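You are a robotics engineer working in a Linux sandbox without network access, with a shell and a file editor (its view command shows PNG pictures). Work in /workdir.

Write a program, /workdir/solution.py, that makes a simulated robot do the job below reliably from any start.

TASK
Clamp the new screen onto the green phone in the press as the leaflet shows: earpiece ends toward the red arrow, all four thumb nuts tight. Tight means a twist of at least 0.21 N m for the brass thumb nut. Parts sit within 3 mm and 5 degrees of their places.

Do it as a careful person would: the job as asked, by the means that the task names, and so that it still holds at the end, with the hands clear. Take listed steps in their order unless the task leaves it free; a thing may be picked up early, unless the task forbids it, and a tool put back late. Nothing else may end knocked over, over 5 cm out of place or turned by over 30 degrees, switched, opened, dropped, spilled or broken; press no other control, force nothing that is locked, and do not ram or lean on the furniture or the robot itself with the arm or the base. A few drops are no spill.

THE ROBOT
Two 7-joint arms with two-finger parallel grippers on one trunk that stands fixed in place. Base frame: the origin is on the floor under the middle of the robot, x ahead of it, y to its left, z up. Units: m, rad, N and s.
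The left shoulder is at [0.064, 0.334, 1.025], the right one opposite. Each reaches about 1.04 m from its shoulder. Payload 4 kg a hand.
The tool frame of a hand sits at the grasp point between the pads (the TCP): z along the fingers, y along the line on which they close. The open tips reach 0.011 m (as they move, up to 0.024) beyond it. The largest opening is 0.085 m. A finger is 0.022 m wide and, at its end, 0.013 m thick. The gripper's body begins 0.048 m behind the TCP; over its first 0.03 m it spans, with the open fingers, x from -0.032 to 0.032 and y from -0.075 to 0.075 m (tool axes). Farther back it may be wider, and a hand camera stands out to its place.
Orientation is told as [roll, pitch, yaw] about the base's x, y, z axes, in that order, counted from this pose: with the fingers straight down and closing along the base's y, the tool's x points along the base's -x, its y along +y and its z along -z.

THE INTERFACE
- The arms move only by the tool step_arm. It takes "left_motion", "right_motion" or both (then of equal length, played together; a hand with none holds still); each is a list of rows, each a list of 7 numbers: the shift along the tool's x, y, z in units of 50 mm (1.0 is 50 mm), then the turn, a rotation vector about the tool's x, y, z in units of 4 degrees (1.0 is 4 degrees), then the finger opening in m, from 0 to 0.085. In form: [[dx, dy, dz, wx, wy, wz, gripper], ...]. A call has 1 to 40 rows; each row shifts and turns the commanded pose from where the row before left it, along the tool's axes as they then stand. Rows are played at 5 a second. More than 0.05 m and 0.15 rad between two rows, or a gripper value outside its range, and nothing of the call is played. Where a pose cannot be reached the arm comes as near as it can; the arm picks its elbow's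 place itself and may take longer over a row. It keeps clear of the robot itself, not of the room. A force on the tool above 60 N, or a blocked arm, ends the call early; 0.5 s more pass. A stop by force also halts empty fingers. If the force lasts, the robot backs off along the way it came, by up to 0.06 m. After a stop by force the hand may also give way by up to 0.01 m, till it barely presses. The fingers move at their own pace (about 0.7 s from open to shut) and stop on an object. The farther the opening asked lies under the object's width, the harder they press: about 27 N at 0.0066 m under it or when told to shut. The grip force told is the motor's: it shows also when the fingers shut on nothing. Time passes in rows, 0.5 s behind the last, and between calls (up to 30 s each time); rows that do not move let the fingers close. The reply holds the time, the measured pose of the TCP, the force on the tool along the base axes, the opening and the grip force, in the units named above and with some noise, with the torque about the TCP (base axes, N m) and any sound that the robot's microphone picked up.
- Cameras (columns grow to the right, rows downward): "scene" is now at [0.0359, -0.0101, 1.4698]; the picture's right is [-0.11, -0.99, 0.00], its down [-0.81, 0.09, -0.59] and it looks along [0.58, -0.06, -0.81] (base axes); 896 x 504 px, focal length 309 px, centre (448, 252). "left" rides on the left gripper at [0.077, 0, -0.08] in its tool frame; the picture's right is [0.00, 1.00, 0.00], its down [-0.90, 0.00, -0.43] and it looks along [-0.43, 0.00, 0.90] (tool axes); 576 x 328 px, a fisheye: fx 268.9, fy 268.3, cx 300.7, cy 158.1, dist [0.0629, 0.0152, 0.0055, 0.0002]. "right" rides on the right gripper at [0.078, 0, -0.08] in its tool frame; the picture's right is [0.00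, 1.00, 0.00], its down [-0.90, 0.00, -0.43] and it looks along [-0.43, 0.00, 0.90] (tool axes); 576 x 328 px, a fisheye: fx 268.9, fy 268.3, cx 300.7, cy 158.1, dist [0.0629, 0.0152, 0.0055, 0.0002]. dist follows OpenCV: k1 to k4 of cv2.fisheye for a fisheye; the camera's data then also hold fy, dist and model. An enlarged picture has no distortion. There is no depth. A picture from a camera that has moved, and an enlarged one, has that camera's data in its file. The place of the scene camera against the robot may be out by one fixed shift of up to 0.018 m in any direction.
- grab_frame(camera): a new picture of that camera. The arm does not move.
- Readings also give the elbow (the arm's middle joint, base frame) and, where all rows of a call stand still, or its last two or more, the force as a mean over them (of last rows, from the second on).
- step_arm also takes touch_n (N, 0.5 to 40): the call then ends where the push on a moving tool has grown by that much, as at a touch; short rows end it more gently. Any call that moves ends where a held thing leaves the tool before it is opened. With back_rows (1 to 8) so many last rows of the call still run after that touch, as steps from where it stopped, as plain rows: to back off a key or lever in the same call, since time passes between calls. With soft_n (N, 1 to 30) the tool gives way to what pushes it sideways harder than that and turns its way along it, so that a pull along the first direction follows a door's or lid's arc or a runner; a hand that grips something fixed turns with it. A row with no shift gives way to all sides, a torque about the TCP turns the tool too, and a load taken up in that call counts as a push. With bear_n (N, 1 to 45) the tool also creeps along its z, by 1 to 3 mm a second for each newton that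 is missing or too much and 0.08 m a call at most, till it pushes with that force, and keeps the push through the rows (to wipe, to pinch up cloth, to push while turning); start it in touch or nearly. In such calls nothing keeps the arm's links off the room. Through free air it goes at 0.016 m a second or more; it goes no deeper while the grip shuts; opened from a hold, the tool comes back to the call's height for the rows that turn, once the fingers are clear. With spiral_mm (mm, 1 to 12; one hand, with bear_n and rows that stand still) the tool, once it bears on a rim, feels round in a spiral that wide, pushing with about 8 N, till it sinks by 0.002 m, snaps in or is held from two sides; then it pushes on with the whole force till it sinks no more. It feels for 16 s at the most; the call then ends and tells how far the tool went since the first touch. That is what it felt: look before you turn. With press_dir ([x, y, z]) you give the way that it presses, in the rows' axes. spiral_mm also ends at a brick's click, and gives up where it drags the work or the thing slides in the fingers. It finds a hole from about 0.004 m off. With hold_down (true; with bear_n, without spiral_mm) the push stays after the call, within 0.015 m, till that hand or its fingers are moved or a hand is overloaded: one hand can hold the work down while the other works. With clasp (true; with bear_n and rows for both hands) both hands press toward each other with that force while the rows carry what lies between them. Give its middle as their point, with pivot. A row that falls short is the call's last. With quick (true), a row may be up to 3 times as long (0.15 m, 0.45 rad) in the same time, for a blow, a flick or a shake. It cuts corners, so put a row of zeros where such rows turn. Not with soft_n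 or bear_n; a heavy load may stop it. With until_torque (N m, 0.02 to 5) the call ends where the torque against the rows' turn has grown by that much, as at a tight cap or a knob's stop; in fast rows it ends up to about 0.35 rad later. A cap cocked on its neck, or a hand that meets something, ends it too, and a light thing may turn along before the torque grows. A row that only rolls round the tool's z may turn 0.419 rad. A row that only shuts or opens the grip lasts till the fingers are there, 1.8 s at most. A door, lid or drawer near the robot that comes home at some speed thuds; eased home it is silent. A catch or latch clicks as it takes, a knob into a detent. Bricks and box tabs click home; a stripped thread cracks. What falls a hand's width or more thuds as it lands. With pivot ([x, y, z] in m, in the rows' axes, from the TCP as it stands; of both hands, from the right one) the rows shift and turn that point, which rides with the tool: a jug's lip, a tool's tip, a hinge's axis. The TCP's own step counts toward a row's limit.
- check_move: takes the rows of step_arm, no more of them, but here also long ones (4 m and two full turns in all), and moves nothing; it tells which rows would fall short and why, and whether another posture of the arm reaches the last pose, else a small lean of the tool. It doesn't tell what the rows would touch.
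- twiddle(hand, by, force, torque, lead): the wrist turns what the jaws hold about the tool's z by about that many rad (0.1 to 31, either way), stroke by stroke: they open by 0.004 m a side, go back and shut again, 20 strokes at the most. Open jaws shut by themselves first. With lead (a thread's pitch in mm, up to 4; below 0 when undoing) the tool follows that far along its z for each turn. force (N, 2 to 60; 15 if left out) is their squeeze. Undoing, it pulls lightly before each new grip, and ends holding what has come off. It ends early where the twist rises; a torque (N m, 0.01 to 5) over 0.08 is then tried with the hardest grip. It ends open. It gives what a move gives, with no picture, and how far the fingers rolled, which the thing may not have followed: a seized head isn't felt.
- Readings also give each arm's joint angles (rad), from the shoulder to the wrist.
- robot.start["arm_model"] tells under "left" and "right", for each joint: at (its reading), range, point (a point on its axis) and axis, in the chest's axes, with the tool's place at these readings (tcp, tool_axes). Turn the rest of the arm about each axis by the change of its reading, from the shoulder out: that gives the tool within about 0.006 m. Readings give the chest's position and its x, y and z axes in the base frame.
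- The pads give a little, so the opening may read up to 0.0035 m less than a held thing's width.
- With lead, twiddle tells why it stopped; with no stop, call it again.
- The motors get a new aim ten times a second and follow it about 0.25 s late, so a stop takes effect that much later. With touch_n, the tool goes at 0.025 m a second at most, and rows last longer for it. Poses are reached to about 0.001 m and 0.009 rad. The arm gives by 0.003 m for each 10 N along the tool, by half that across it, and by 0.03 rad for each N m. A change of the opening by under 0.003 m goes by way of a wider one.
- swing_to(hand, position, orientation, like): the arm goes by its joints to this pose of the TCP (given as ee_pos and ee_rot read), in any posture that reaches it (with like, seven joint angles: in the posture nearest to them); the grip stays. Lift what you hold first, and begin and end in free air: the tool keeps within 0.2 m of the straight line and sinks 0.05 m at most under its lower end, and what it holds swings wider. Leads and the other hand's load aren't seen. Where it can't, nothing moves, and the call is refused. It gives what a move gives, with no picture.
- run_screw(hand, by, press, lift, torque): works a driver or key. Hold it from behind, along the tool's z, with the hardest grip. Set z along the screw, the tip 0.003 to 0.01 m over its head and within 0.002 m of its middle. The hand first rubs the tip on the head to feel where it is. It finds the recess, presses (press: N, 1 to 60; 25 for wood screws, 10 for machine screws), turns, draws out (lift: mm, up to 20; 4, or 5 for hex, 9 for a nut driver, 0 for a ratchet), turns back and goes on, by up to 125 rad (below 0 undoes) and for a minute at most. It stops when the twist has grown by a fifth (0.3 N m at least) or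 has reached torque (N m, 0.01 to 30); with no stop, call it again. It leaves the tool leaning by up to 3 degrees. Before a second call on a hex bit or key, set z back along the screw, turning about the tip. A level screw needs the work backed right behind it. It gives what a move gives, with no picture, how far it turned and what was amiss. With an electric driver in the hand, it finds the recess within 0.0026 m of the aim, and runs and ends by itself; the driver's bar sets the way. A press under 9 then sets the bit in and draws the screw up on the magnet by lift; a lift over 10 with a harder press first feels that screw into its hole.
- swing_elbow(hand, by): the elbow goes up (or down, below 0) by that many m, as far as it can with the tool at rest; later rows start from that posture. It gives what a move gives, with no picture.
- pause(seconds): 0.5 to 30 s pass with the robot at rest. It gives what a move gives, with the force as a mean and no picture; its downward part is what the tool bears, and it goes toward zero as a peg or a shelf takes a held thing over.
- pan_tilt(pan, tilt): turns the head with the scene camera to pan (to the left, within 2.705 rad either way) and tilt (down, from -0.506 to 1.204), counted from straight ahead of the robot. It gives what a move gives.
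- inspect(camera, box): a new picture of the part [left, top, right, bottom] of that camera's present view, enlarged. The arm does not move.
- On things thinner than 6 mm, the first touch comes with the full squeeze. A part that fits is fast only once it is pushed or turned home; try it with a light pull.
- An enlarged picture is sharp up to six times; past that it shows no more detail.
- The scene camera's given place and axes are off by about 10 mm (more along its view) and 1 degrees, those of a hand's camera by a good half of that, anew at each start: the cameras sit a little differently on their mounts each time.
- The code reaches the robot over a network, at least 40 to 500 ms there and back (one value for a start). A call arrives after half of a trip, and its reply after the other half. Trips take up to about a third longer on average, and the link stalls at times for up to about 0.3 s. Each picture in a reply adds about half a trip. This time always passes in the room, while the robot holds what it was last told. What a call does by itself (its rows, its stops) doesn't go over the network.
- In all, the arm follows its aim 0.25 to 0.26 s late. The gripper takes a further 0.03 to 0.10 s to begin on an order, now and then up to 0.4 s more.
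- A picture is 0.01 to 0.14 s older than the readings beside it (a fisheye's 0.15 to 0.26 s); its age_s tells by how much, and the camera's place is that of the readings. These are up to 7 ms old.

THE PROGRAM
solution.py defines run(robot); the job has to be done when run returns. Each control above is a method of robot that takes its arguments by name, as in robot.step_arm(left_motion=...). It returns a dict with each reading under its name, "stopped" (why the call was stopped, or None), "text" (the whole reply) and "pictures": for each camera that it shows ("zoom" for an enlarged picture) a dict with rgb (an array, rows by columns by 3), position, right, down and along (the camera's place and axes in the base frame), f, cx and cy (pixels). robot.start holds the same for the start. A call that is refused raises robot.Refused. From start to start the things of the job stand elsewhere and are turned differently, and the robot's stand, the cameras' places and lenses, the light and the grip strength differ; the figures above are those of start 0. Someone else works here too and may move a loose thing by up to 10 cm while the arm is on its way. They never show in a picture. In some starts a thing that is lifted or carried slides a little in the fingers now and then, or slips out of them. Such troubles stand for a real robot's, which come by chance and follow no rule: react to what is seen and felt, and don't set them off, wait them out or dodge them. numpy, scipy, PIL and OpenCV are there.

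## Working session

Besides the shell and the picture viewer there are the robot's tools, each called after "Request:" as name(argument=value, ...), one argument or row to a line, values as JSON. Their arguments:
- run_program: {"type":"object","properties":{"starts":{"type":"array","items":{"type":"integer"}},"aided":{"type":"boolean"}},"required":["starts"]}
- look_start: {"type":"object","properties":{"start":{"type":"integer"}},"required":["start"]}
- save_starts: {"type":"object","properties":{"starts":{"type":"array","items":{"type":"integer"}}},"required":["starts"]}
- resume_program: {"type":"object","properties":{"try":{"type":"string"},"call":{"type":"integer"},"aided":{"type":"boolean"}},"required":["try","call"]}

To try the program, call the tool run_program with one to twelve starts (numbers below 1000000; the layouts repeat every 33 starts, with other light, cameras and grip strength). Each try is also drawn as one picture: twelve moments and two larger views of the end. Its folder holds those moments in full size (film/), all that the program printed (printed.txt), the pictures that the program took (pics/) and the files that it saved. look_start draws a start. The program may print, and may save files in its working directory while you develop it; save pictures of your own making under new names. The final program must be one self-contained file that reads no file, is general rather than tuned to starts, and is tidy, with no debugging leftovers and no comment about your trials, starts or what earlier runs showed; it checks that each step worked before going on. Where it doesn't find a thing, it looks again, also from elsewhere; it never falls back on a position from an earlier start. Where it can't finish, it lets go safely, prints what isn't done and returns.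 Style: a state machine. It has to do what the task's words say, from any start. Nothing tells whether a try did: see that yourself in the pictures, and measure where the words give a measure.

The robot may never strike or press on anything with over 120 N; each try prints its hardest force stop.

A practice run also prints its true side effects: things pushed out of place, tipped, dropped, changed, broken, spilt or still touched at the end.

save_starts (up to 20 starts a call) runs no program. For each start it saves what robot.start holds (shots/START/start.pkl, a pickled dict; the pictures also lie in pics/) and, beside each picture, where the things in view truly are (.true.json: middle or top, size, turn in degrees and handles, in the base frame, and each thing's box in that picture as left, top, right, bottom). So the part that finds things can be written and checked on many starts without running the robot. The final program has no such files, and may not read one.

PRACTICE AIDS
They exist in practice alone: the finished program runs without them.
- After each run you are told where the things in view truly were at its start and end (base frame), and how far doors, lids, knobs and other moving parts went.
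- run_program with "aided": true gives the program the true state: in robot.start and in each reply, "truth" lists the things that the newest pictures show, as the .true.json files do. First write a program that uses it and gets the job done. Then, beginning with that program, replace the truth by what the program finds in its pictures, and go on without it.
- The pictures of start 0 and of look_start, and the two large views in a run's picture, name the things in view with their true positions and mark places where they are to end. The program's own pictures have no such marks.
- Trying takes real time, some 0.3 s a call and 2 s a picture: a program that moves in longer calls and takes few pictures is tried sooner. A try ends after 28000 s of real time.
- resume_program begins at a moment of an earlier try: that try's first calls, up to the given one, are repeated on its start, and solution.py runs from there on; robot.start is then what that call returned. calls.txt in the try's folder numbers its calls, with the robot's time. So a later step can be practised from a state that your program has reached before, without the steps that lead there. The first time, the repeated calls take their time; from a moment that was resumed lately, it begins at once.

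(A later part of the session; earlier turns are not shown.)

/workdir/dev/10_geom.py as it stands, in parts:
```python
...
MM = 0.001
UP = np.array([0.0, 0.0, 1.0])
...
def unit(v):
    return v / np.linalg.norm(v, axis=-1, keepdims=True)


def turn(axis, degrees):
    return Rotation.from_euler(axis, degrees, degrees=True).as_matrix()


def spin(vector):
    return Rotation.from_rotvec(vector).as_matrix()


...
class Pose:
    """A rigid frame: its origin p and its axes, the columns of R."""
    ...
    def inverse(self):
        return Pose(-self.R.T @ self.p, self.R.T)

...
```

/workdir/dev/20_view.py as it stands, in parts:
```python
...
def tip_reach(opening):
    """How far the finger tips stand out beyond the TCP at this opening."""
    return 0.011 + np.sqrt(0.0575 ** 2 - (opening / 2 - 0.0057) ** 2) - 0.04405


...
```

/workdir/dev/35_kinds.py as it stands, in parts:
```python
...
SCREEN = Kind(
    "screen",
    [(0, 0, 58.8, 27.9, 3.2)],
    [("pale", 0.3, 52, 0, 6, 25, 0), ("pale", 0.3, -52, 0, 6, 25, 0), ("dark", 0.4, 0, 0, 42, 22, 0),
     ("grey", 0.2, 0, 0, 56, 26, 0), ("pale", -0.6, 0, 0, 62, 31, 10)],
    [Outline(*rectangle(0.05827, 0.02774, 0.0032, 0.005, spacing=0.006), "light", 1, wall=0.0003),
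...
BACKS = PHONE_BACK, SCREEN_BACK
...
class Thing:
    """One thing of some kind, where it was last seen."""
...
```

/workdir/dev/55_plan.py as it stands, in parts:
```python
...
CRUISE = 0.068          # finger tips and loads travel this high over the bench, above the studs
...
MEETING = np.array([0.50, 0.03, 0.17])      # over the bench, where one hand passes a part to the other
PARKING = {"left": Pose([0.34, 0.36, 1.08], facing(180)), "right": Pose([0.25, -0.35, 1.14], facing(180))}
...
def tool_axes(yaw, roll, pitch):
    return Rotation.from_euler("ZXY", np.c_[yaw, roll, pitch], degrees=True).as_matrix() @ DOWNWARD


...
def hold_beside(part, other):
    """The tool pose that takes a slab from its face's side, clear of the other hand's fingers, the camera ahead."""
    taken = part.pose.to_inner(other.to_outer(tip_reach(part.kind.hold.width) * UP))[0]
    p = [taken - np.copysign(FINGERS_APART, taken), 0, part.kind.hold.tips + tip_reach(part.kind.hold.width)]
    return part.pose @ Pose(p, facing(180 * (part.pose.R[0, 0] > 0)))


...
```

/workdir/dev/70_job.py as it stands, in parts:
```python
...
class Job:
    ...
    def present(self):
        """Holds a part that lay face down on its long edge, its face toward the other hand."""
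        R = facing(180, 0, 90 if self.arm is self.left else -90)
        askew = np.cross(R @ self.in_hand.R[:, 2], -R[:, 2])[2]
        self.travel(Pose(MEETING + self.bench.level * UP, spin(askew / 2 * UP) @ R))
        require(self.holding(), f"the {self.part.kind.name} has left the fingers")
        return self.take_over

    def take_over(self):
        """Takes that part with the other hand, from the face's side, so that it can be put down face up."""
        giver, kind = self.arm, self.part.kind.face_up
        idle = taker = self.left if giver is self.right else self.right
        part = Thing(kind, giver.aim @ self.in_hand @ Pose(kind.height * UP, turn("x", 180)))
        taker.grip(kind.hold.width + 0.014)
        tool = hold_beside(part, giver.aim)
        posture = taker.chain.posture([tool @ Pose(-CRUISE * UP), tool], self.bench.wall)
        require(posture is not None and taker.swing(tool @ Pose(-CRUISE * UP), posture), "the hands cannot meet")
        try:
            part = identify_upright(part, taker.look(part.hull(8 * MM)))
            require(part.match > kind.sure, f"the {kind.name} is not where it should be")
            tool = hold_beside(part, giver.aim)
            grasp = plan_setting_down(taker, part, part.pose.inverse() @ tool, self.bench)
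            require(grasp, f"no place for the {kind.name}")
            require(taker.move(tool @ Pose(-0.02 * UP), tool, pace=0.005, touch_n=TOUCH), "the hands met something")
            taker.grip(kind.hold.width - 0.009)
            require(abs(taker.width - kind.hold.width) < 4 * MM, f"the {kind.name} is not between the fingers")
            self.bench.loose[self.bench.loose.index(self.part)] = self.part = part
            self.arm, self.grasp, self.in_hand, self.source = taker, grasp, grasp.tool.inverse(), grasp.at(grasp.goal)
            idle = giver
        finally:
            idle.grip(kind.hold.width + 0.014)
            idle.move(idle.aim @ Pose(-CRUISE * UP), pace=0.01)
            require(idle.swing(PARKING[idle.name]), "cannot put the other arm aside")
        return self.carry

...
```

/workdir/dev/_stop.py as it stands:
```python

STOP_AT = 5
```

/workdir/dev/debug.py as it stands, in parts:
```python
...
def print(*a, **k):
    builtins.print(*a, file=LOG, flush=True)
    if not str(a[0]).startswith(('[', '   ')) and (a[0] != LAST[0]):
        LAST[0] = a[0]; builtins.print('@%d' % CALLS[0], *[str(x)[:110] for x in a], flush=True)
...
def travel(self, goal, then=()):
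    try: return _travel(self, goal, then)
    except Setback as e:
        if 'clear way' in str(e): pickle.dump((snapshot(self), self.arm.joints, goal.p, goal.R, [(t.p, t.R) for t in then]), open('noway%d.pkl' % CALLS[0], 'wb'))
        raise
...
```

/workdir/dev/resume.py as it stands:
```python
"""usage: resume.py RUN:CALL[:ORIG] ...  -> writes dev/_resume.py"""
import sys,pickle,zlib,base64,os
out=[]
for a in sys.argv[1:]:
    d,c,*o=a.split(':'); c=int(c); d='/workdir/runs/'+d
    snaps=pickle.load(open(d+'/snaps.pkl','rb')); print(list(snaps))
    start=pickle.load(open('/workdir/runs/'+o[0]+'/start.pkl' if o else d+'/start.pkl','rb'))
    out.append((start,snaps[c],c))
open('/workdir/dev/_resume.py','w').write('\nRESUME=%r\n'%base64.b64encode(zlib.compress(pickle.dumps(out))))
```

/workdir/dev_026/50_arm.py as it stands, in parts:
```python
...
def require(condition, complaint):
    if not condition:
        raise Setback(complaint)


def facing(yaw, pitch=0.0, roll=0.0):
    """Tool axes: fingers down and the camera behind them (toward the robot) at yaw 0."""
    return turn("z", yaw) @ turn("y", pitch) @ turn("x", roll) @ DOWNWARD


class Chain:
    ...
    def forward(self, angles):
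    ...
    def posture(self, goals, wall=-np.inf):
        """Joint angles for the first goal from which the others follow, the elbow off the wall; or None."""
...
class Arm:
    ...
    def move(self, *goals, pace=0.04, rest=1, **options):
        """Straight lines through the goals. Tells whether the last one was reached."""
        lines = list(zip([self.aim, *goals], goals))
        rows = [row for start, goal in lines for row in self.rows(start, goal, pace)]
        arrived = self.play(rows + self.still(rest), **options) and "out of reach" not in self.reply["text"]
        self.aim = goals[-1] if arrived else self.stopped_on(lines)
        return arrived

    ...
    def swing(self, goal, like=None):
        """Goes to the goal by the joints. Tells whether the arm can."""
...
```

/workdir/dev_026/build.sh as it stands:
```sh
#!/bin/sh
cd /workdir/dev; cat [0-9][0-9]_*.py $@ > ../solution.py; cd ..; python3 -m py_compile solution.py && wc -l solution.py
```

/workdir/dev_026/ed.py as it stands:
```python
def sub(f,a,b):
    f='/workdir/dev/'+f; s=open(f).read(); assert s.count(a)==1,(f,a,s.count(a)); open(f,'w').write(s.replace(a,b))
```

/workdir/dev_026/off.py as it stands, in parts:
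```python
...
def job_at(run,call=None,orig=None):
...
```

```bash
cd /workdir/dev && cat 10_geom.py 20_view.py 35_kinds.py; cat lib.py; cat t_meet.py
```

```text
"""Loads the screen press in the leaflet's order (pad, phone, screen, pad, plate) and tightens its four nuts.

Things are found by fitting their known outlines to enlarged pictures from the hand cameras.
The work itself is the state machine `Job` at the end of the file.
"""
import itertools
import re

import cv2
import numpy as np
from scipy.optimize import least_squares
from scipy.spatial.transform import Rotation

MM = 0.001
UP = np.array([0.0, 0.0, 1.0])
DOWNWARD = np.diag([-1.0, 1.0, -1.0])


# ---------------------------------------------------------------- geometry

def unit(v):
    return v / np.linalg.norm(v, axis=-1, keepdims=True)


def turn(axis, degrees):
    return Rotation.from_euler(axis, degrees, degrees=True).as_matrix()


def spin(vector):
    return Rotation.from_rotvec(vector).as_matrix()


def spin_between(a, b):
    """The rotation vector (base axes) that takes the axes a to the axes b."""
    return Rotation.from_matrix(b @ a.T).as_rotvec()


def degrees_between(a, b):
    return float(np.degrees(np.arccos(np.clip(unit(a) @ unit(b), -1, 1))))


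def wrap(degrees):
    return (degrees + 180.0) % 360.0 - 180.0


class Pose:
    """A rigid frame: its origin p and its axes, the columns of R."""

    def __init__(self, p=(0, 0, 0), R=None):
        self.p = np.array(p, float)
        self.R = np.eye(3) if R is None else np.array(R, float)

    def __matmul__(self, other):
        return Pose(self.p + self.R @ other.p, self.R @ other.R)

    def inverse(self):
        return Pose(-self.R.T @ self.p, self.R.T)

    def to_outer(self, points):
        return np.asarray(points) @ self.R.T + self.p

    def to_inner(self, points):
        return (np.asarray(points) - self.p) @ self.R

    def shifted(self, by):
        return Pose(self.p + by, self.R)

    def nudged(self, step):
        """Shifted by step[:3] and turned about its own origin by step[3:] (outer axes)."""
        return Pose(self.p + step[:3], spin(step[3:]) @ self.R)

    def step_to(self, other):
        return np.r_[other.p - self.p, spin_between(self.R, other.R)]

    @property
    def yaw(self):
        return float(np.degrees(np.arctan2(self.R[1, 0], self.R[0, 0])))

    @property
    def tilt(self):
        return degrees_between(self.R[:, 2], UP)


# ---------------------------------------------------------------- pictures

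LENS_R = Rotation.from_euler("xyz", [-25.5, 0, 90], degrees=True).as_matrix()
LENS = Pose([0.0775, 0.0, -0.080], LENS_R)      # a hand camera in its tool frame, as told
BENCH_COLOUR = np.array([150.0, 136.0, 98.0])   # pictures are balanced to this bench colour
PLATE_TINT = np.array([114.0, 135.0, 135.0])    # whatever is seen through the plate comes nearer to this


def untinted(colours):
    gap = np.log((colours + 4) / PLATE_TINT)
    return 100 * np.linalg.norm(gap - 0.55 * gap.mean(axis=2, keepdims=True), axis=2)


CHANNELS = {
    "light": lambda colours: colours.mean(axis=2),
    "red": lambda colours: colours @ (1.0, -1.0, 0.0),
    "green": lambda colours: colours @ (-0.5, 1.0, -0.5),
    "blue": lambda colours: colours @ (-1.0, 0.0, 1.0),
    "warm": lambda colours: colours @ (0.7, 0.3, -1.0),
    "untinted": untinted,
}
FAINTEST_EDGE = {"light": 3.0, "red": 3.0, "green": 2.0, "blue": 3.0, "warm": 1.5, "untinted": 1.5}


def tip_reach(opening):
    """How far the finger tips stand out beyond the TCP at this opening."""
    return 0.011 + np.sqrt(0.0575 ** 2 - (opening / 2 - 0.0057) ** 2) - 0.04405


def corners(x, y, z):
    return np.array([[a, b, c] for a in x for b in y for c in z], float)


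class Eye:
    """What is learnt about one hand camera: its true mount and its colour gains."""

    def __init__(self):
        self.mount = LENS
        self.gain = np.ones(3)
        self.known = False


class View:
    """An enlarged (pinhole) picture and the tool pose from which it was taken."""

    def __init__(self, picture, tool, eye, opening):
        self.rgb = picture["rgb"]
        self.f = float(picture["f"])
        self.centre = np.array([picture["cx"], picture["cy"]], float) - 0.5
        self.tool, self.eye, self.opening = tool, eye, opening
        self.slack = np.zeros(6)
        self._channels = {}

    @property
    def camera(self):
        return self.tool.nudged(self.slack) @ self.eye.mount

    def project(self, points):
        inner = self.camera.to_inner(points)
        return self.centre + self.f * inner[..., :2] / np.maximum(inner[..., 2:], 0.005)

    def colours(self):
        return self.rgb.astype(np.float32) * self.eye.gain.astype(np.float32)

    def channel(self, name):
        if name not in self._channels:
            plain = CHANNELS[name](self.colours()).astype(np.float32)
            self._channels[name] = cv2.GaussianBlur(plain, (0, 0), 0.9)
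        return self._channels[name]

    def slopes(self, name, border):
        """The channel's gradient, with strong edges counting no more than clear ones, in a blank border."""
        if (name, border) not in self._channels:
            smooth = cv2.GaussianBlur(self.channel(name), (0, 0), 1.5)
            slopes = np.dstack([cv2.Sobel(smooth, cv2.CV_32F, 1, 0), cv2.Sobel(smooth, cv2.CV_32F, 0, 1)]) / 8
            slopes *= self.clear()[..., None] / (np.linalg.norm(slopes, axis=2, keepdims=True) + FAINTEST_EDGE[name])
            self._channels[name, border] = np.pad(slopes, ((border, border), (border, border), (0, 0)))
        return self._channels[name, border]

    def on_level(self, pixel, z):
        camera = self.camera
        ray = camera.R @ np.r_[(pixel - self.centre) / self.f, 1.0]
        return camera.p + ray * (z - camera.p[2]) / ray[2]

    def clear(self, covers=()):
        """1 where the picture is hidden neither by the gripper nor by these sets of points."""
        half, tip = self.opening / 2, tip_reach(self.opening)
        blocks = [corners((-0.04, 0.04), (-0.06, 0.06), (-0.075, -0.044))]
        for side in (-1, 1):
            blocks.append(corners((-0.0125, 0.0125), (side * (half - 0.0015), side * (half + 0.016)),
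                                  (tip - 0.04, tip + 0.0015)))
            blocks.append(corners((-0.021, 0.021), (side * (half - 0.004), side * (half + 0.038)),
                                  (-0.07, tip - 0.037)))
        mask, tool = np.ones(self.rgb.shape[:2], np.uint8), self.tool.nudged(self.slack)
        for block in [*map(tool.to_outer, blocks), *covers]:
            outline = np.clip(self.project(block), -5000, 5000)
            cv2.fillConvexPoly(mask, cv2.convexHull(outline.astype(np.int32)), 0)
        return mask

    def shows(self, points):
        pixels = self.project(points).astype(np.float32).reshape(1, -1, 2)
        return cv2.remap(self.clear(), pixels, None, cv2.INTER_NEAREST)[0] > 0

    def from_above(self, grid):
        """The colours seen at a grid of points, and where they are seen at all."""
        pixels = self.project(grid).astype(np.float32)
        return (cv2.remap(self.colours(), pixels, None, cv2.INTER_LINEAR),
                cv2.remap(self.clear(), pixels, None, cv2.INTER_NEAREST) > 0)


# ---------------------------------------------------------------- the things of the job

def four(x, y):
    return [(x, y), (-x, -y), (x, -y), (-x, y)]


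class Hold:
    """Where fingers take a part, in mm: its width there, how far off its middle they may be, the top of
    the faces that they press on, how high their tips should be, and the least of those faces that will do."""

    def __init__(self, width, offset, top, tips, least):
        self.width, self.offset, self.top, self.tips, self.least = np.array([width, offset, top, tips, least]) * MM


class Kind:
    """What one sort of thing is like, in its own frame: the origin under its middle, x along it, z up.

    blocks:  its shape, as boxes (x, y, half length, half width, top), the whole footprint first.
    patches: its looks from above, as (colour class, weight, x, y, half length, half width, rim);
             with a rim, the patch is the band of that width round the box.
    alike:   the turn, in degrees, after which it looks the same (0: it is round).
    hold:    how a loose one is gripped; lean: how far, in rad, it is apt to lie out of level.
    likely:  how well the colours must suit for a place to be looked into.
    sure:    the share of its outline that must be seen for a look to count.
    face_up: the kind that it is the back of.
    """

    def __init__(self, name, blocks, patches, outlines, alike, hold=None, lean=1e-5, likely=0.5, sure=0.65, face_up=None):
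        self.name, self.outlines, self.alike, self.face_up = name, outlines, alike, face_up or self
        self.hold, self.lean, self.likely, self.sure = hold, lean, likely, sure
        self.blocks = np.array(blocks, float) * MM
        self.patches = [(colour, weight, *(np.array(box) * MM)) for colour, weight, *box in patches]
        self.half, self.height = self.blocks[0, 2:4], self.blocks[:, 4].max()
        self.slab = bool(hold and hold.offset)
        for outline in outlines * self.slab:
            outline.face = 1


PRESS_FLOOR = 12 * MM
STUDS = np.array(four(56, 48)) * MM
STUD_TOP = PRESS_FLOOR + 36.6 * MM

PRESS = Kind(
    "press",
    [(0, 0, 94, 65, 12)] + [(x, y, 7, 7, 32) for x, y in four(56, 48)] + [(x, y, 4, 4, 49) for x, y in four(56, 48)]
    + [(x, y, 3, 10, 27) for x, y in four(64, 26)] + [(x, y, 10, 3, 27) for x, y in four(57, 33)],
    [("dark", 0.4, 0, 0, 92, 63, 0), ("grey", 0.6, 0, 0, 92, 63, 0), ("red", 0.2, 78, 0, 5, 8, 0),
     ("grey", -0.7, 0, 0, 102, 73, 15)],
    [Outline(*rectangle(0.0945, 0.0656, PRESS_FLOOR, 0.008, spacing=0.008), "warm", -1, wall=PRESS_FLOOR),
     Outline(*circles(four(0.084, 0.055), 0.00323, PRESS_FLOOR + 0.001), "light", 1, fine=True),
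     Outline(*polygon([(0.0892, 0), (0.073, 0.01317), (0.073, -0.01317)], PRESS_FLOOR, 0.002), "red", 1, fine=True),
     Outline(*rectangle(0.0056, 0.0351, PRESS_FLOOR, 0.0015, (-0.08105, 0), 0.005), "light", 1, fine=True),
     Outline(*circles(STUDS, 0.007, PRESS_FLOOR + 0.020), "light", 1, fine=True),
     Outline(*circles(STUDS, 0.003, STUD_TOP, 8), "light", 1, fine=True)],
    alike=360)

RACK = Kind(
    "rack",
    [(0, 0, 148, 90, 3)] + [(x, y, 3.5, 23, 11) for x, y in four(34, 46) + four(114, 46)],
    [("blue", 1.3, 0, 0, 148, 90, 0), ("blue", -2.0, 0, 0, 150, 92, 20)],
    [Outline(*rectangle(0.1478, 0.0898, 0.003, 0.008, spacing=0.010), "blue", 1, wall=0.003)],
    alike=180)

PAD = Kind(
    "pad",
    [(0, 0, 60.5, 29.5, 5)],
    [("orange", 1.0, 0, 0, 58, 27, 0), ("orange", -0.6, 0, 0, 64, 33, 10)],
    [Outline(*rectangle(0.0605, 0.0295, 0.0047, 0.005), "red", 1, wall=0.0035)],
    alike=180, hold=Hold(59, 24, 4.7, -1.5, 2.6), lean=0.15)

PHONE = Kind(
    "phone",
    [(0, 0, 60.5, 29.5, 9)],
    [("pale", 0.4, 41, 0, 14, 24, 0), ("pale", 0.2, -47, 10, 9, 14, 0), ("pale", -0.4, -5, 0, 24, 17, 0),
     ("grey", 0.3, -5, 0, 28, 25, 0), ("orange", 0.15, -42, -13, 5, 6, 0), ("pale", -0.6, 0, 0, 64, 33, 10)],
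    [Outline(*rectangle(0.05843, 0.02745, 0.0078, 0.005, spacing=0.006), "light", 1),
     Outline(*rectangle(0.02894, 0.02116, 0.0077, 0.002, (-0.00486, 0)), "light", -1),
     Outline(*rectangle(0.0060, 0.0073, 0.0077, 0.0015, (-0.04224, -0.0132)), "warm", 1, fine=True),
     Outline(*circles([(0.05196, -0.0159)], 0.002, 0.0078, 8), "light", -1, fine=True)],
    alike=360, hold=Hold(59, 24, 9, 1.5, 3.5), lean=0.15)

SCREEN = Kind(
    "screen",
    [(0, 0, 58.8, 27.9, 3.2)],
    [("pale", 0.3, 52, 0, 6, 25, 0), ("pale", 0.3, -52, 0, 6, 25, 0), ("dark", 0.4, 0, 0, 42, 22, 0),
     ("grey", 0.2, 0, 0, 56, 26, 0), ("pale", -0.6, 0, 0, 62, 31, 10)],
    [Outline(*rectangle(0.05827, 0.02774, 0.0032, 0.005, spacing=0.006), "light", 1, wall=0.0003),
     Outline(*rectangle(0.04531, 0.02533, 0.0032, 0.002, (-0.0004, 0), 0.005), "light", -1),
     Outline(*rectangle(0.00132, 0.00775, 0.0032, 0.001, (0.05154, 0), 0.002), "light", -1, fine=True),
     Outline(*circles([(0.05154, -0.016)], 0.0016, 0.0032, 8), "light", -1, fine=True)],
    alike=360, hold=Hold(55.8, 24, 3.2, -2.0, 1.9), lean=0.15)

PHONE_BACK = Kind(
    "phone that lies face down",
    [(0, 0, 60.5, 29.5, 9)],
    [("green", 1.0, 0, 0, 58, 27, 0), ("green", -1.0, 0, 0, 64, 33, 10)],
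    [Outline(*rectangle(0.0603, 0.0293, 0.008, 0.008), "green", 1, wall=0.007, rough=0.0002)],
    alike=180, hold=PHONE.hold, lean=0.15, face_up=PHONE)

SCREEN_BACK = Kind(
    "screen that lies face down",
    [(0, 0, 58.8, 27.9, 3.2)],
    [("pale", 0.5, 0, 0, 56, 26, 0), ("grey", 0.5, 0, 0, 56, 26, 0), ("dark", -0.8, 0, 0, 28, 20, 0),
     ("pale", -0.8, 0, 0, 62, 31, 10)],
    [Outline(*rectangle(0.0583, 0.0277, 0.0032, 0.005), "light", 0, wall=0.001, rough=0.0002)],
    alike=180, hold=SCREEN.hold, lean=0.15, likely=0.76, face_up=SCREEN)

BACKS = PHONE_BACK, SCREEN_BACK

PLATE = Kind(
    "plate",
    [(0, 0, 70, 61, 7), (0, 0, 26, 9, 34)],
    [("dark", 0.6, 0, 0, 23, 6, 0), ("dark", -0.8, 0, 0, 36, 22, 12), ("glass", 0.5, 0, 0, 36, 22, 34),
     ("glass", -0.3, 0, 0, 74, 65, 10)],
    [Outline(*rectangle(0.0701, 0.0611, 0.007, 0.004, spacing=0.006), "untinted", -1, wall=0.007),
     Outline(*rectangle(0.02577, 0.0088, 0.0317, 0.004, spacing=0.003), "light", -1, wall=0.024),
     Outline(*circles(STUDS, 0.0048, 0.0), "untinted", 1, wall=-0.007, fine=True)],
    alike=180, hold=Hold(17.5, 0, 32, 11, 12), lean=0.05, sure=0.42)

KNURL, COLLAR = np.array([(13.55, 5.2, 15.2), (7.85, 0, 5.2)]) * MM      # a nut's two bodies: radius, bottom, top
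NUT_MIDDLE = KNURL[1:].mean() * UP

NUT = Kind(
    "nut",
    [(0, 0, 14, 14, 15)],
    [("brass", 1.1, 0, 0, 4, 4, 7), ("brass", -1.0, 0, 0, 19, 19, 7)],
    [Drum(KNURL, COLLAR, 40, "warm", 1, rough=0.0005), Drum(COLLAR, KNURL, 20, "warm", 1, rough=0.0002),
     Outline(*circles([(0, 0)], 0.004, KNURL[2], 24), "light", 0, face=1, fine=True, rough=0.0001),
     Outline(*circles([(0, 0)], 0.004, 0.0, 16), "light", 0, face=-1, fine=True, rough=0.0001),
     Outline(*circles([(0, 0)], COLLAR[0], 0.0, 12), "light", 0, face=-1, fine=True, rough=0.0002)],
    alike=0, hold=Hold(27.5, 0, 15, 6, 4.5), lean=0.02, sure=0.62)


def nut_pose(middle, yaw, tip):
    R = turn("ZY", (yaw, tip))
    return Pose(middle - R @ NUT_MIDDLE, R)


def nut_poses(middle):
    """The ways in which a nut can lie: upturned or upright, either of them leaning, or on its rim."""
    return [nut_pose(middle, yaw, tip) for tip in (180, 0, 160, 20, 90) for yaw in range(0, 360, 30 if tip % 180 else 360)]


class Thing:
    """One thing of some kind, where it was last seen."""

    def __init__(self, kind, pose):
        self.kind, self.outlines = kind, kind.outlines
        self.match, self.matches = 0.0, []
        self.covers = []
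        self.inspected = False
        self.twist = 0.0
        self.expect(pose)

    def expect(self, pose, shift=0.05, lift=None, lean=None, yaw=0.3):
        """Starts the next fit from this pose, trusting it to about these amounts."""
        self.pose = self.expected = pose
        lift = lift or (0.0003 + 0.06 * self.kind.lean)
        lean = lean or self.kind.lean
        self.doubt = np.array([shift, shift, lift, lean, lean, yaw if self.kind.alike else lean])

    def pin(self):
        """Holds it where it is in the fits to come."""
        self.expected, self.doubt = self.pose, FIXED

    @property
    def base(self):
        """The frame of its underside. That of a nut is level, however the nut lies."""
        if self.kind is not NUT:
            return self.pose
        return Pose([*self.pose.to_outer(NUT_MIDDLE)[:2], self.hull()[:, 2].min()])

    def footprint(self, z=0.0, margin=0.0, spacing=0.01):
        """Points all over it at this height over its underside."""
        x, y = (np.linspace(-h - margin, h + margin, 2 + int(2 * h / spacing)) for h in self.kind.half)
        return self.base.to_outer(corners(x, y, [z]))

    def offset_from(self, place):
        """The step from the place to it, leaving out turns after which it looks the same."""
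        period = self.kind.alike or 1e-6
        alike = period * np.round(wrap(self.pose.yaw - place.yaw) / period)
        return Pose(place.p, place.R @ turn("z", alike)).step_to(self.pose)

    def hull(self, margin=0.0):
        """Points that enclose it."""
        if self.kind is NUT:
            rings = [circles([(0, 0)], radius + margin, z, 16)[0] for radius, *ends in (KNURL, COLLAR) for z in ends]
            return self.pose.to_outer(np.vstack(rings))
        x, y = ((-h - margin, h + margin) for h in self.kind.half)
        return self.pose.to_outer(corners(x, y, (0, self.kind.height)))
import pickle,glob,os,json,sys
for _f in sorted(glob.glob(os.path.dirname(os.path.abspath(__file__))+'/[0-9][0-9]_*.py')): exec(compile(open(_f).read(),_f,'exec'))
from mont import mont
np.set_printoptions(precision=2,suppress=True,linewidth=170)
def load(path,eye=None):
    eye=eye or Eye(); out=[]
    for tag,rgb,f,c,p,R,op in pickle.load(open(path,'rb')):
        if rgb.ndim<3: rgb=cv2.imdecode(rgb,1)
        v=View(dict(rgb=rgb,f=f,cx=c[0]+0.5,cy=c[1]+0.5),Pose(p,R),eye,op); v.tag=tag; out.append(v)
    return out
def masked(v):
    im=v.rgb.copy(); cs,_=cv2.findContours(1-v.clear(),cv2.RETR_EXTERNAL,cv2.CHAIN_APPROX_SIMPLE); cv2.drawContours(im,cs,-1,(255,0,255),1); return im
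def draw(v,things,z=1):
    im=cv2.resize(v.rgb,None,fx=z,fy=z,interpolation=cv2.INTER_CUBIC)
    for t in things:
        for o in t.outlines:
            w,px,n,s=in_picture(v,t.pose,o)
            for p in px:
                if np.abs(p).max()<3000: cv2.circle(im,tuple(((p+0.5)*z*16-8).astype(int)),12,(255,0,255),-1,cv2.LINE_AA,4)
    return im
from off import *
for run in ('032_start4','032_start1','031_start3','031_start2'):
    j=job_at(run,70 if run=="031_start3" else None); b=j.bench
    q=j.right.chain.posture([PARKING['right']],b.wall); print(run,b.wall,q,j.right.chain.forward(q)[1][3])
    part=[p for p in b.loose if p.kind.slab][0]
    for arm in (j.left,j.right):
        print('  ',describe(plan_setting_down(arm,part,Pose([0.029,0,0.02],facing(0)),b)))
```

```bash
cd /workdir/dev && grep -h -B1 -A3 "lay_flat" ../runs/036_start5/log.txt ../runs/036_start9/log.txt | cut -c1-200; grep -h "take_over\|REFUSED" ../runs/03[2-6]*/log.txt | cut -c1-160; head -c 600 ../runs/036_start9/calls.txt; ls ../runs/036_start9
```

```text
[136 373s] choose screen pinch r x-30 goal [510.78 -30.9  750.72]
[146 425s] lay_flat m0.99 [510.78 -30.9  752.32] tilt 0.0 | true [511. -40. 752.] tilt 0 yaw -92.0
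[153 438s] survey scr pad pla nut nut nut nut
[153 438s] choose screen carry r c0.4 y180 p0 r0.0 x-16,0 z-2.0 o63 goal [ 579.84 -165.03  763.72]
[156 453s] approach m0.98 [511.33 -41.33 752.37] tilt 0.1 | true [511. -40. 752.] tilt 0 yaw -92.0 carry r c0.4 y180 p0 r0.0 x-16,0 z-2.0 o63 goal [ 579.84 -165.03  763.72]
--
    REFUSED swing_to it found no way there; nothing moved
[103 344s] lay_flat m0.99 [ 725.   -180.    742.67] tilt 0.0 | true [ 716. -180.  742.] tilt 0 yaw -179.0
[110 359s] survey pho scr pad pla nut nut nut nut
[110 359s] choose phone carry r c0.2 y180 p0 r0.0 x0,0 z1.5 o66 goal [ 580.09 -164.72  757.17]
[113 383s] approach m1.00 [457.47 -40.51 754.56] tilt 9.4 | true [458. -41. 754.] tilt 10 yaw 139.0 carry r c0.2 y180 p0 r0.0 x0,0 z1.5 o66 goal [ 580.09 -164.72  757.17]
[63 238s] take_over m1.00 [499.97  47.99 910.14] tilt 90.2 | true [500.  48. 910.] tilt 90 yaw 7.0 width 55.7 carry l c0.0 y-0 p0 r0.0 x32,-0 z-2.0 o63 goal [65
[89 318s] take_over m1.00 [507.37  46.96 910.19] tilt 90.6 | true [506.  46. 910.] tilt 89 yaw 125.0 width 58.7 carry l c0.0 y-0 p0 r0.0 x-25,-0 z1.5 o66 goal [
[63 198s] take_over m1.00 [498.46  48.65 909.67] tilt 91.6 | true [498.  48. 910.] tilt 88 yaw -96.0 width 55.5 carry l c0.0 y180 p0 r0.0 x-32,-0 z-2.0 o63 goal
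    REFUSED swing_to it found no way there; nothing moved
    REFUSED swing_to it found no way there; nothing moved
    REFUSED swing_to it found no way there; nothing moved
    REFUSED swing_to it found no way there; nothing moved
    REFUSED swing_to it found no way there; nothing moved
    REFUSED swing_to it found no way there; nothing moved
    REFUSED swing_to it found no way there; nothing moved
    REFUSED swing_to it found no way there; nothing moved
    REFUSED swing_to it found no way there; nothing moved
    REFUSED swing_to it found no way there; nothing moved
    REFUSED swing_to it found no way there; nothing moved
    REFUSED swing_to it found no way there; nothing moved
    REFUSED swing_to it found no way there; nothing moved
    REFUSED swing_to it found no way there; nothing moved
    REFUSED swing_to it found no way there; nothing moved
    REFUSED swing_to it found no way there; nothing moved
    REFUSED swing_to it found no way there; nothing moved
    REFUSED swing_to it found no way there; nothing moved
    REFUSED swing_to it found no way there; nothing moved
    REFUSED swing_to it found no way there; nothing moved
    REFUSED swing_to it found no way there; nothing moved
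    REFUSED swing_to it found no way there; nothing moved
[112 320s] take_over m1.00 [384.82 -34.54 819.59] tilt 6.4 | true [501.  46. 909.] tilt 90 yaw -175.0 width 58.9 carry r c0.0 y-0 p0 r0.0 x0,0 z1.5 o66 goal [41
[153 481s] take_over m1.00 [500.15  47.72 909.66] tilt 89.2 | true [500.  47. 910.] tilt 89 yaw -87.0 width 58.9 carry l c0.0 y180 p0 r0.0 x29,0 z1.5 o66 goal [
[203 599s] take_over m0.95 [501.25  47.7  910.32] tilt 90.2 | true [501.  47. 910.] tilt 90 yaw -86.0 width 55.6 carry l c0.0 y180 p0 r0.0 x-29,0 z-2.0 o63 goal
[207 602s] take_over m0.97 [475.05  51.38 909.68] tilt 93.4 | true [475.  52. 909.] tilt 93 yaw 86.0 width 55.6 carry l c0.0 y180 p0 r0.0 x-6,-0 z-2.0 o63 goal 
[101 303s] take_over m1.00 [502.6   47.83 909.77] tilt 88.6 | true [503.  48. 910.] tilt 88 yaw -81.0 width 59.1 carry l c0.0 y180 p0 r0.0 x27,0 z1.5 o66 goal [
[170 469s] take_over m0.96 [517.    50.55 910.58] tilt 89.7 | true [517.  50. 911.] tilt 89 yaw -147.0 width 55.8 carry l c0.0 y180 p0 r0.0 x13,-0 z-2.0 o63 goa
    REFUSED swing_to it found no way there; nothing moved
    REFUSED swing_to it found no way there; nothing moved
    REFUSED swing_to it found no way there; nothing moved
[202 627s] take_over m1.00 [661.27 -69.89 817.74] tilt 13.4 | true [520.  48. 911.] tilt 103 yaw 101.0 width 54.4 carry r c3.1 y-0 p18 r-13.0 x16,-1 z-4.2 o63 g
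take_over: the hands cannot meet
1 7.4 s swing_to
2 9.1 s step_arm
3 16.7 s swing_to
4 17.1 s inspect
5 23.1 s step_arm
6 26.1 s swing_to
7 26.5 s inspect
8 29.1 s swing_to
9 29.4 s inspect
10 32.1 s swing_to
11 32.4 s inspect
12 41.3 s swing_to
13 41.6 s inspect
14 47.3 s swing_to
15 47.7 s inspect
16 56.9 s swing_to
17 57.2 s inspect
18 61.5 s swing_to
19 61.9 s inspect
20 90.6 s swing_to
21 93.5 s step_arm
22 95.4 s step_arm
23 96.7 s step_arm
24 98.7 s step_arm
25 99.9 s step_arm
26 101.6 s step_arm
27 102.9 s step_arm
28 104.7 s step_arm
29 106.0 s step_arm
30 107.8 s step_arm
31 109.0 s step_arm
32 111.0 s step_arm
33 1calls.txt
film
film.png
log.txt
pics
printed.txt
snaps.pkl
solution.py
start.pkl
views.pkl
```

```bash
cd /workdir/dev && cat > t_meet2.py <<'E'
from off import *
j=job_at('036_start9',188); b=j.bench
part=[p for p in b.loose if p.kind in BACKS][0]
for giver,taker in ((j.right,j.left),(j.left,j.right)):
 for yaw,roll,pitch,x in ((0,0,0,0),(0,-13,18,16),(0,13,18,16),(0,-13,0,0),(0,13,0,0),(180,13,-18,-16),(180,-13,-18,-16),(180,-13,18,-16)):
  for mode in (0,1):
    R0=tool_axes(np.array([yaw]),np.array([roll]),np.array([pitch]))[0]
    tool=Pose(np.array([x*MM,0,-0.002])-tip_reach(0.056)*R0[:,2],R0); ih=tool.inverse()
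    R=facing(180,0,90 if giver is j.left else -90)
    ask=np.cross(R@ih.R[:,2],-R[:,2]); ask=ask*(UP if mode==0 else 1)
    g=Pose(MEETING+b.level*UP,spin(ask/2)@R)
    p=Thing(SCREEN,g@ih@Pose(SCREEN.height*UP,turn('x',180)))
    t=hold_beside(p,g); pre=t@Pose(-CRUISE*UP)
    q=taker.chain.posture([pre,t],b.wall); qg=giver.chain.posture([g],b.wall)
    s=''
    if q is not None:
        q0=taker.chain.posture([PARKING[taker.name]],b.wall)
        P=np.array([taker.chain.forward(q0+a*(q-q0))[0].p for a in np.linspace(0,1,30)])
        d=unit(P[-1]-P[0]); dev=np.linalg.norm((P-P[0])-np.outer((P-P[0])@d,d),axis=1).max()
        s='dev %.3f sink %.3f near %.3f'%(dev,min(P[0,2],P[-1,2])-P[:,2].min(),np.linalg.norm(P-g.p,axis=1).min())
    print(giver.name,yaw,roll,pitch,mode,'z',t.R[:,2],q,qg is not None,s)
print(j.left.chain.limits.T)
E
python3 t_meet2.py
```

```text
right 0 0 0 0 z [-0. -1.  0.] [-0.23  1.12 -0.    1.69 -1.35  1.65  1.25] True dev 0.066 sink 0.000 near 0.101
right 0 0 0 1 z [-0. -1.  0.] [-0.23  1.12 -0.    1.69 -1.35  1.65  1.25] True dev 0.066 sink 0.000 near 0.101
right 0 -13 18 0 z [ 0.16 -0.96  0.22] [-0.24  1.3   0.    1.79 -1.5   1.8   1.52] True dev 0.096 sink 0.000 near 0.096
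right 0 -13 18 1 z [ 0.16 -0.98  0.12] [-0.26  1.19 -0.    1.84 -1.48  1.7   1.49] True dev 0.092 sink 0.000 near 0.099
right 0 13 18 0 z [ 0.16 -0.96 -0.22] [-0.24  0.87  0.    1.95 -1.42  1.38  1.24] True dev 0.073 sink 0.000 near 0.104
right 0 13 18 1 z [ 0.16 -0.98 -0.12] [-0.26  0.98 -0.    1.92 -1.45  1.48  1.31] True dev 0.079 sink 0.000 near 0.103
right 0 -13 0 0 z [-0.   -0.97  0.22] [-0.21  1.32 -0.    1.59 -1.41  1.84  1.34] True dev 0.076 sink 0.000 near 0.096
right 0 -13 0 1 z [-0.   -0.99  0.11] [-0.23  1.22  0.    1.64 -1.38  1.74  1.3 ] True dev 0.071 sink 0.000 near 0.099
right 0 13 0 0 z [-0.   -0.97 -0.22] [-0.21  0.93 -0.    1.74 -1.28  1.46  1.11] True dev 0.054 sink 0.000 near 0.104
right 0 13 0 1 z [-0.   -0.99 -0.11] [-0.23  1.03 -0.    1.72 -1.32  1.55  1.19] True dev 0.060 sink 0.000 near 0.103
right 180 13 -18 0 z [-0.16 -0.96 -0.22] [-0.17  1.   -0.    1.53 -1.17  1.57  0.99] True dev 0.037 sink 0.000 near 0.102
right 180 13 -18 1 z [-0.16 -0.98 -0.12] [-0.19  1.08 -0.    1.51 -1.21  1.65  1.08] True dev 0.043 sink 0.000 near 0.101
right 180 -13 -18 0 z [-0.16 -0.96  0.22] [-0.17  1.37  0.    1.37 -1.35  1.91  1.17] True dev 0.060 sink 0.000 near 0.094
right 180 -13 -18 1 z [-0.16 -0.98  0.12] [-0.19  1.27 -0.    1.43 -1.31  1.82  1.12] True dev 0.054 sink 0.000 near 0.097
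right 180 -13 18 0 z [ 0.16 -0.96  0.22] [-0.24  1.3   0.    1.79 -1.5   1.8   1.52] True dev 0.096 sink 0.000 near 0.096
right 180 -13 18 1 z [ 0.16 -0.98  0.12] [-0.26  1.19 -0.    1.84 -1.48  1.7   1.49] True dev 0.092 sink 0.000 near 0.099
left 0 0 0 0 z [0. 1. 0.] [-0.12  1.09 -0.    1.92 -1.45  1.59  1.44] True dev 0.068 sink 0.000 near 0.105
left 0 0 0 1 z [0. 1. 0.] [-0.12  1.09 -0.    1.92 -1.45  1.59  1.44] True dev 0.068 sink 0.000 near 0.105
left 0 -13 18 0 z [ 0.16  0.96 -0.22] [-0.1   0.86 -0.    1.98 -1.57  1.33  1.27] True dev 0.080 sink 0.000 near 0.105
left 0 -13 18 1 z [ 0.16  0.98 -0.12] [-0.12  0.98 -0.    1.96 -1.59  1.45  1.34] True dev 0.086 sink 0.000 near 0.105
left 0 13 18 0 z [0.16 0.96 0.22] [-0.1   1.3   0.    1.82 -1.64  1.8   1.55] True dev 0.101 sink 0.000 near 0.101
left 0 13 18 1 z [0.16 0.98 0.12] [-0.12  1.19  0.    1.88 -1.62  1.68  1.53] True dev 0.096 sink 0.000 near 0.103
left 0 -13 0 0 z [ 0.    0.97 -0.22] [-0.1   0.87 -0.    1.98 -1.41  1.38  1.27] True dev 0.058 sink 0.000 near 0.104
left 0 -13 0 1 z [ 0.    0.99 -0.11] [-0.12  0.98 -0.    1.96 -1.43  1.48  1.36] True dev 0.063 sink 0.000 near 0.104
left 0 13 0 0 z [0.   0.97 0.22] [-0.1   1.3   0.    1.82 -1.48  1.8   1.55] True dev 0.076 sink 0.000 near 0.104
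left 0 13 0 1 z [0.   0.99 0.11] [-0.12  1.19 -0.    1.88 -1.46  1.69  1.5 ] True dev 0.072 sink 0.000 near 0.104
left 180 13 -18 0 z [-0.16  0.96  0.22] [-0.06  1.36  0.    1.4  -1.45  1.86  1.18] True dev 0.070 sink 0.000 near 0.099
left 180 13 -18 1 z [-0.16  0.98  0.12] [-0.07  1.26  0.    1.46 -1.41  1.77  1.13] True dev 0.062 sink 0.000 near 0.101
left 180 -13 -18 0 z [-0.16  0.96 -0.22] [-0.06  0.99 -0.    1.56 -1.26  1.51  0.99] True dev 0.043 sink 0.000 near 0.102
left 180 -13 -18 1 z [-0.16  0.98 -0.12] [-0.07  1.07 -0.    1.54 -1.31  1.58  1.09] True dev 0.049 sink 0.000 near 0.102
left 180 -13 18 0 z [ 0.16  0.96 -0.22] [-0.1   0.86 -0.    1.98 -1.57  1.33  1.27] True dev 0.080 sink 0.000 near 0.105
left 180 -13 18 1 z [ 0.16  0.98 -0.12] [-0.12  0.98 -0.    1.96 -1.59  1.45  1.34] True dev 0.086 sink 0.000 near 0.105
[[-3.05 -2.2  -3.05  0.03 -3.05 -2.04 -3.05]
 [ 3.05  2.2   3.05  2.53  3.05  2.04  3.05]]
```

```bash
cd /workdir/dev && python3 - <<'E'
from ed import sub
sub('70_job.py','''        askew = np.cross(R @ self.in_hand.R[:, 2], -R[:, 2])[2]
        self.travel(Pose(MEETING + self.bench.level * UP, spin(askew / 2 * UP) @ R))''','''        askew = np.cross(R @ self.in_hand.R[:, 2], -R[:, 2])
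        self.travel(Pose(MEETING + self.bench.level * UP, spin(askew / 2) @ R))''')
sub('70_job.py','''        posture = taker.chain.posture([tool @ Pose(-CRUISE * UP), tool], self.bench.wall)
        require(posture is not None and taker.swing(tool @ Pose(-CRUISE * UP), posture), "the hands cannot meet")
        try:
''','''        far, near = tool @ Pose(-2 * CRUISE * UP), tool @ Pose(-CRUISE * UP)
        posture = taker.chain.posture([far, tool], self.bench.wall)
        require(posture is not None and taker.swing(far, posture), "the hands cannot meet")
        try:
            require(taker.move(near, pace=0.02), "the hands cannot meet")
''')
sub('70_job.py','''            idle.move(idle.aim @ Pose(-CRUISE * UP), pace=0.01)
''','''            idle.move(idle.aim @ Pose(-0.10 * UP), pace=0.01)
''')
E
python3 resume.py 036_start9:188 && echo "STOP_AT = 3" > _stop.py && ./build.sh debug.py _stop.py _resume.py
```

```text
[33, 67, 90, 110, 133, 158, 181, 188, 213, 233, 236, 250, 273, 292, 316]
2194 solution.py
```

Request:
resume_program(
  try="036_start9",
  call=188,
  aided=true,
)

```text
start 9: the program ran to its end; ended at 1334 s after 327 calls; force stops 0; side effects: none; picture: runs/037_start9/film.png
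truly, at the start (base frame, m): orange rubber pad middle [0.477, 0.138, 0.748], turned -153.0 degrees; screenless green phone middle [0.458, -0.041, 0.754], turned 139.0 degrees; white-edged new screen middle [0.694, -0.048, 0.752], turned -134.0 degrees; orange rubber pad middle [0.648, 0.134, 0.745], turned -165.0 degrees; clear press plate middle [0.684, -0.403, 0.757], turned 166.0 degrees; brass thumb nut middle [0.62, -0.27, 0.747], turned -3.0 degrees; brass thumb nut middle [0.488, -0.393, 0.747], turned -180.0 degrees; brass thumb nut middle [0.498, -0.266, 0.747], turned 17.0 degrees; brass thumb nut middle [0.686, -0.27, 0.747], turned 95.0 degrees; flip phone middle [0.5, 0.245, 0.748], turned -86.0 degrees
truly, at the end (base frame, m): orange rubber pad middle [0.58, -0.165, 0.754], turned 90.0 degrees; screenless green phone middle [0.555, -0.174, 0.771], turned -97.0 degrees; white-edged new screen middle [0.555, -0.155, 0.776], turned -66.0 degrees; orange rubber pad middle [0.715, -0.182, 0.742], turned -178.0 degrees; clear press plate middle [0.684, -0.403, 0.757], turned 166.0 degrees; brass thumb nut middle [0.62, -0.27, 0.747], turned -3.0 degrees; brass thumb nut middle [0.488, -0.393, 0.747], turned -180.0 degrees; brass thumb nut middle [0.498, -0.266, 0.747], turned 17.0 degrees; brass thumb nut middle [0.686, -0.27, 0.747], turned 95.0 degrees; mailer right front ear middle [0.461, 0.43, 0.741], turned to -0.0 degrees (shut 90.0, open 0.0); flip phone middle [0.5, 0.245, 0.748], turned -86.0 degrees; mailer right inner wall middle [0.545, 0.358, 0.741], turned to 0.0 degrees (shut 90.0, open 0.0); mailer right wall top middle [0.545, 0.39, 0.741], turned to 0.0 degrees (shut 90.0, open 0.0); mailer right outer wall middle [0.545, 0.422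, 0.741], turned to -0.0 degrees (shut 90.0, open 0.0); mailer front wall middle [0.46, 0.545, 0.741], turned to 0.0 degrees (shut 90.0, open 0.0); mailer middle [0.545, 0.545, 0.741], turned -90.0 degrees
truly, parts that move: mailer right front ear turns from 90 (shut) to 0 (open) degrees: -0 at the start, -0 to -0 on the way, -0 at the end; mailer right inner wall turns from 90 (shut) to 0 (open) degrees: 0 at the start, 0 to 0 on the way, 0 at the end; mailer right wall top turns from 90 (shut) to 0 (open) degrees: 0 at the start, 0 to 0 on the way, 0 at the end; mailer right outer wall turns from 90 (shut) to 0 (open) degrees: -0 at the start, -0 to -0 on the way, -0 at the end; mailer front wall turns from 90 (shut) to 0 (open) degrees: 0 at the start, 0 to 0 on the way, 0 at the end; mailer right back ear turns from 90 (shut) to 0 (open) degrees: 0 at the start, 0 to 0 on the way, 0 at the end
@194 approach: the screen that lies face down is not where it should be
@213 lower: the screen has left the fingers
@234 lower: the screen sits badly in the fingers
@309 lower: the screen will not go in
@359 putting the screen down where it is: no clear way
@378 take: the screen did not come up
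@413 lower: the screen is not where it should be
@443 lower: the screen sits badly in the fingers
@483 putting the screen down where it is: stopped (right hand): the held thing left the tool; the commanded pose is
@509 lower: the screen sits badly in the fingers
@515 Not done: a screen is not in place, a pad is not in place, a plate is not in place, a nut is not in place, a n
```

```bash
cd /workdir/dev && ./L 037_start9 180 320 175
```

```text
[189 0s] choose screen that lies face down carry r c6.0 y-0 p0 r-6.0 x24,-0 z-3.1 o63 goal [510.97 -30.62 751.48]
[194 580s] approach m0.12 [662. -69.34 752.34] tilt 12.5 | true [651. -80. 753.] tilt 1 yaw -96.0 carry r c6.0 y-0 p0 r-6.0 x24,-0 z-3.1 o63 goal [510.97 -30.62 751.48]
approach: the screen that lies face down is not where it should be
[202 595s] survey scr pad pla nut nut nut nut
[202 595s] choose screen carry r c0.6 y180 p-6 r0.0 x16,0 z-0.4 o63 goal [579.75 -164.71 764.17]
[205 611s] approach m0.97 [651.7 -80.46 753.53] tilt 1.0 | true [651. -80. 753.] tilt 1 yaw -96.0 carry r c0.7 y180 p-6 r0.0 x16,0 z-0.1 o63 goal [579.75 -164.71 764.17]
[210 621s] sight_load m0.93/0.00 off [70.68 85.12 46.59 -1.07 0.1 -8.5] slip [1.12 -0.12 1.15 0.16 -0.18 1.93]
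[210 621s] take width 56.1 force 26
[212 625s] sight_load m0.95/0.90 off [-0.12 0.13 44.04 -0.09 0.09 0.01] slip [1.15 -0.11 1.17 0.17 -0.09 1.91]
 STOP step_arm stopped in row 11 (right hand): the held thing left the tool; the commanded pose is now the measured one
[213 629s] sight_load m0.95/0.90 off [-0.12 0.13 44.04 -0.09 0.09 0.01] slip [1.15 -0.11 1.17 0.17 -0.09 1.91]
lower: the screen has left the fingers
[222 646s] survey scr pad pla nut nut nut nut
[222 646s] choose screen carry r c0.0 y180 p0 r0.0 x0,0 z-2.0 o63 goal [579.75 -164.71 764.17]
[225 661s] approach m0.94 [581.66 -158.95 772.5] tilt 8.5 | true [581. -159. 772.] tilt 8 yaw -94.0 carry r c0.0 y180 p0 r0.0 x0,0 z-2.0 o63 goal [579.75 -164.71 764.17]
[230 670s] sight_load m0.99/0.94 off [2.16 5.78 54.57 -1.1 9.33 -4.6] slip [-0.55 0.48 -0.68 -1.47 -1.39 -0.08]
[230 670s] take width 55.6 force 26
[232 673s] sight_load m1.00/0.95 off [0.21 0.33 44.79 0.25 -0.12 0.02] slip [-0.56 0.49 -0.66 -1.46 -1.38 -0.1]
[234 677s] sight_load m0.97/0.95 off [-0.68 0.66 10.98 0.02 3.09 0.08] slip [-1.3 0.52 -1.07 -1.54 -4.22 -0.19]
lower: the screen sits badly in the fingers
[246 704s] survey scr pad pla nut nut nut nut
[246 704s] choose screen carry r c0.0 y180 p0 r0.0 x0,0 z-2.0 o63 goal [579.75 -164.71 764.17]
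[249] check off [1.83 5.29 6.76 -2.41 8.06 -3.94] m0.98 [581.8 -159.36 772.51] tilt 8.4 | true [581. -160. 772.] tilt 8 yaw -94.0
[249 720s] choose screen carry r c0.4 y-0 p0 r0.0 x0,0 z-2.0 o63 goal [579.75 -164.71 764.17]
[252 734s] approach m1.00 [581.59 -159.36 772.36] tilt 8.6 | true [581. -160. 772.] tilt 8 yaw -94.0 carry r c0.4 y-0 p0 r0.0 x0,0 z-2.0 o63 goal [579.75 -164.71 764.17]
[257 743s] sight_load m1.00/0.80 off [0.72 5.25 55. -0.36 9.12 -4.02] slip [1.14 0.32 -0.5 -1.97 -1.12 -0.19]
[257 743s] take width 55.4 force 25
[259 746s] sight_load m1.00/0.82 off [0.36 -0.17 44.09 0.29 -0. 0.15] slip [1.08 0.36 -0.46 -2.16 -1.15 -0.2]
[261 750s] sight_load m0.99/0.83 off [1.17 0.31 12.24 0.19 1.82 0.12] slip [0.63 0.37 -0.68 -2.24 -2.74 -0.21]
lower: the screen sits badly in the fingers
[273 786s] survey scr pad pla nut nut nut nut
[273 786s] choose screen carry r c0.4 y-0 p0 r0.0 x0,0 z-2.0 o63 goal [579.75 -164.71 764.17]
[276] check off [2.11 4.72 6.75 -2.38 8.02 -3.2] m0.98 [582.08 -159.92 772.5] tilt 8.4 | true [582. -160. 772.] tilt 8 yaw -93.0
[276 802s] choose screen carry r c0.7 y180 p0 r0.0 x-24,0 z-2.0 o63 goal [579.75 -164.71 764.17]
[279 807s] approach m0.99 [582.08 -159.96 772.45] tilt 8.3 | true [582. -160. 772.] tilt 8 yaw -93.0 carry r c0.7 y180 p0 r0.0 x-24,0 z-2.0 o63 goal [579.75 -164.71 764.17]
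[284 816s] sight_load m1.00/0.93 off [1.86 4.52 52.71 -2.57 8.27 -3.14] slip [0.07 0.09 0.35 0.17 -0.24 -0.21]
[284 816s] take width 55.9 force 25
[286 819s] sight_load m0.98/0.93 off [-0.31 0.21 44.42 -0.07 0.04 -0.12] slip [0.09 0.03 0.44 0.34 -0.16 -0.22]
[288 823s] sight_load m0.99/0.94 off [0.17 0.88 13.99 -0.13 0.51 -0.17] slip [-0.02 0.03 0.39 0.29 -0.54 -0.17]
[290 825s] sight_load m1.00/0.94 off [0.54 0.7 13.51 0.01 1.25 -0.13] slip [-0.23 0.05 0.25 0.26 -1.32 -0.17]
[292 828s] sight_load m0.99/0.94 off [1.36 1.16 13.44 0.1 0.77 -0.16] slip [-0.32 0.07 0.25 0.16 -1.6 -0.15]
[294 831s] sight_load m1.00/0.94 off [0.91 0.35 14.03 -0.04 0.32 -0.13] slip [-0.46 0.11 0.12 0.16 -2.15 -0.17]
[296 833s] sight_load m1.00/0.93 off [1.04 0.67 13.95 0.1 0.24 -0.04] slip [-0.51 0.16 0.07 0.11 -2.36 -0.18]
[298 836s] sight_load m0.98/0.94 off [1.31 0.81 14.07 0.17 0.13 0.01] slip [-0.56 0.17 0.04 0.08 -2.51 -0.17]
[300 838s] sight_load m0.99/0.95 off [1.87 0.88 14.32 0.12 -0.1 0.02] slip [-0.6 0.2 0.02 0.06 -2.7 -0.17]
[302 841s] sight_load m1.00/0.94 off [1.11 0.71 14.13 -0.02 -0.04 -0.03] slip [-0.63 0.17 0.01 0.11 -2.77 -0.16]
[304 844s] sight_load m1.00/0.94 off [1.37 0.59 14.11 0.03 -0.03 -0.04] slip [-0.63 0.17 0.01 0.11 -2.8 -0.16]
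[306 846s] sight_load m0.98/0.94 off [0.87 0.83 14. -0.02 0.37 -0.09] slip [-0.7 0.16 -0.06 0.09 -3.04 -0.13]
[308 849s] sight_load m1.00/0.95 off [1.5 0.88 14.28 0.03 -0.03 -0.09] slip [-0.73 0.18 -0.04 0.05 -3.09 -0.15]
lower: the screen will not go in
```

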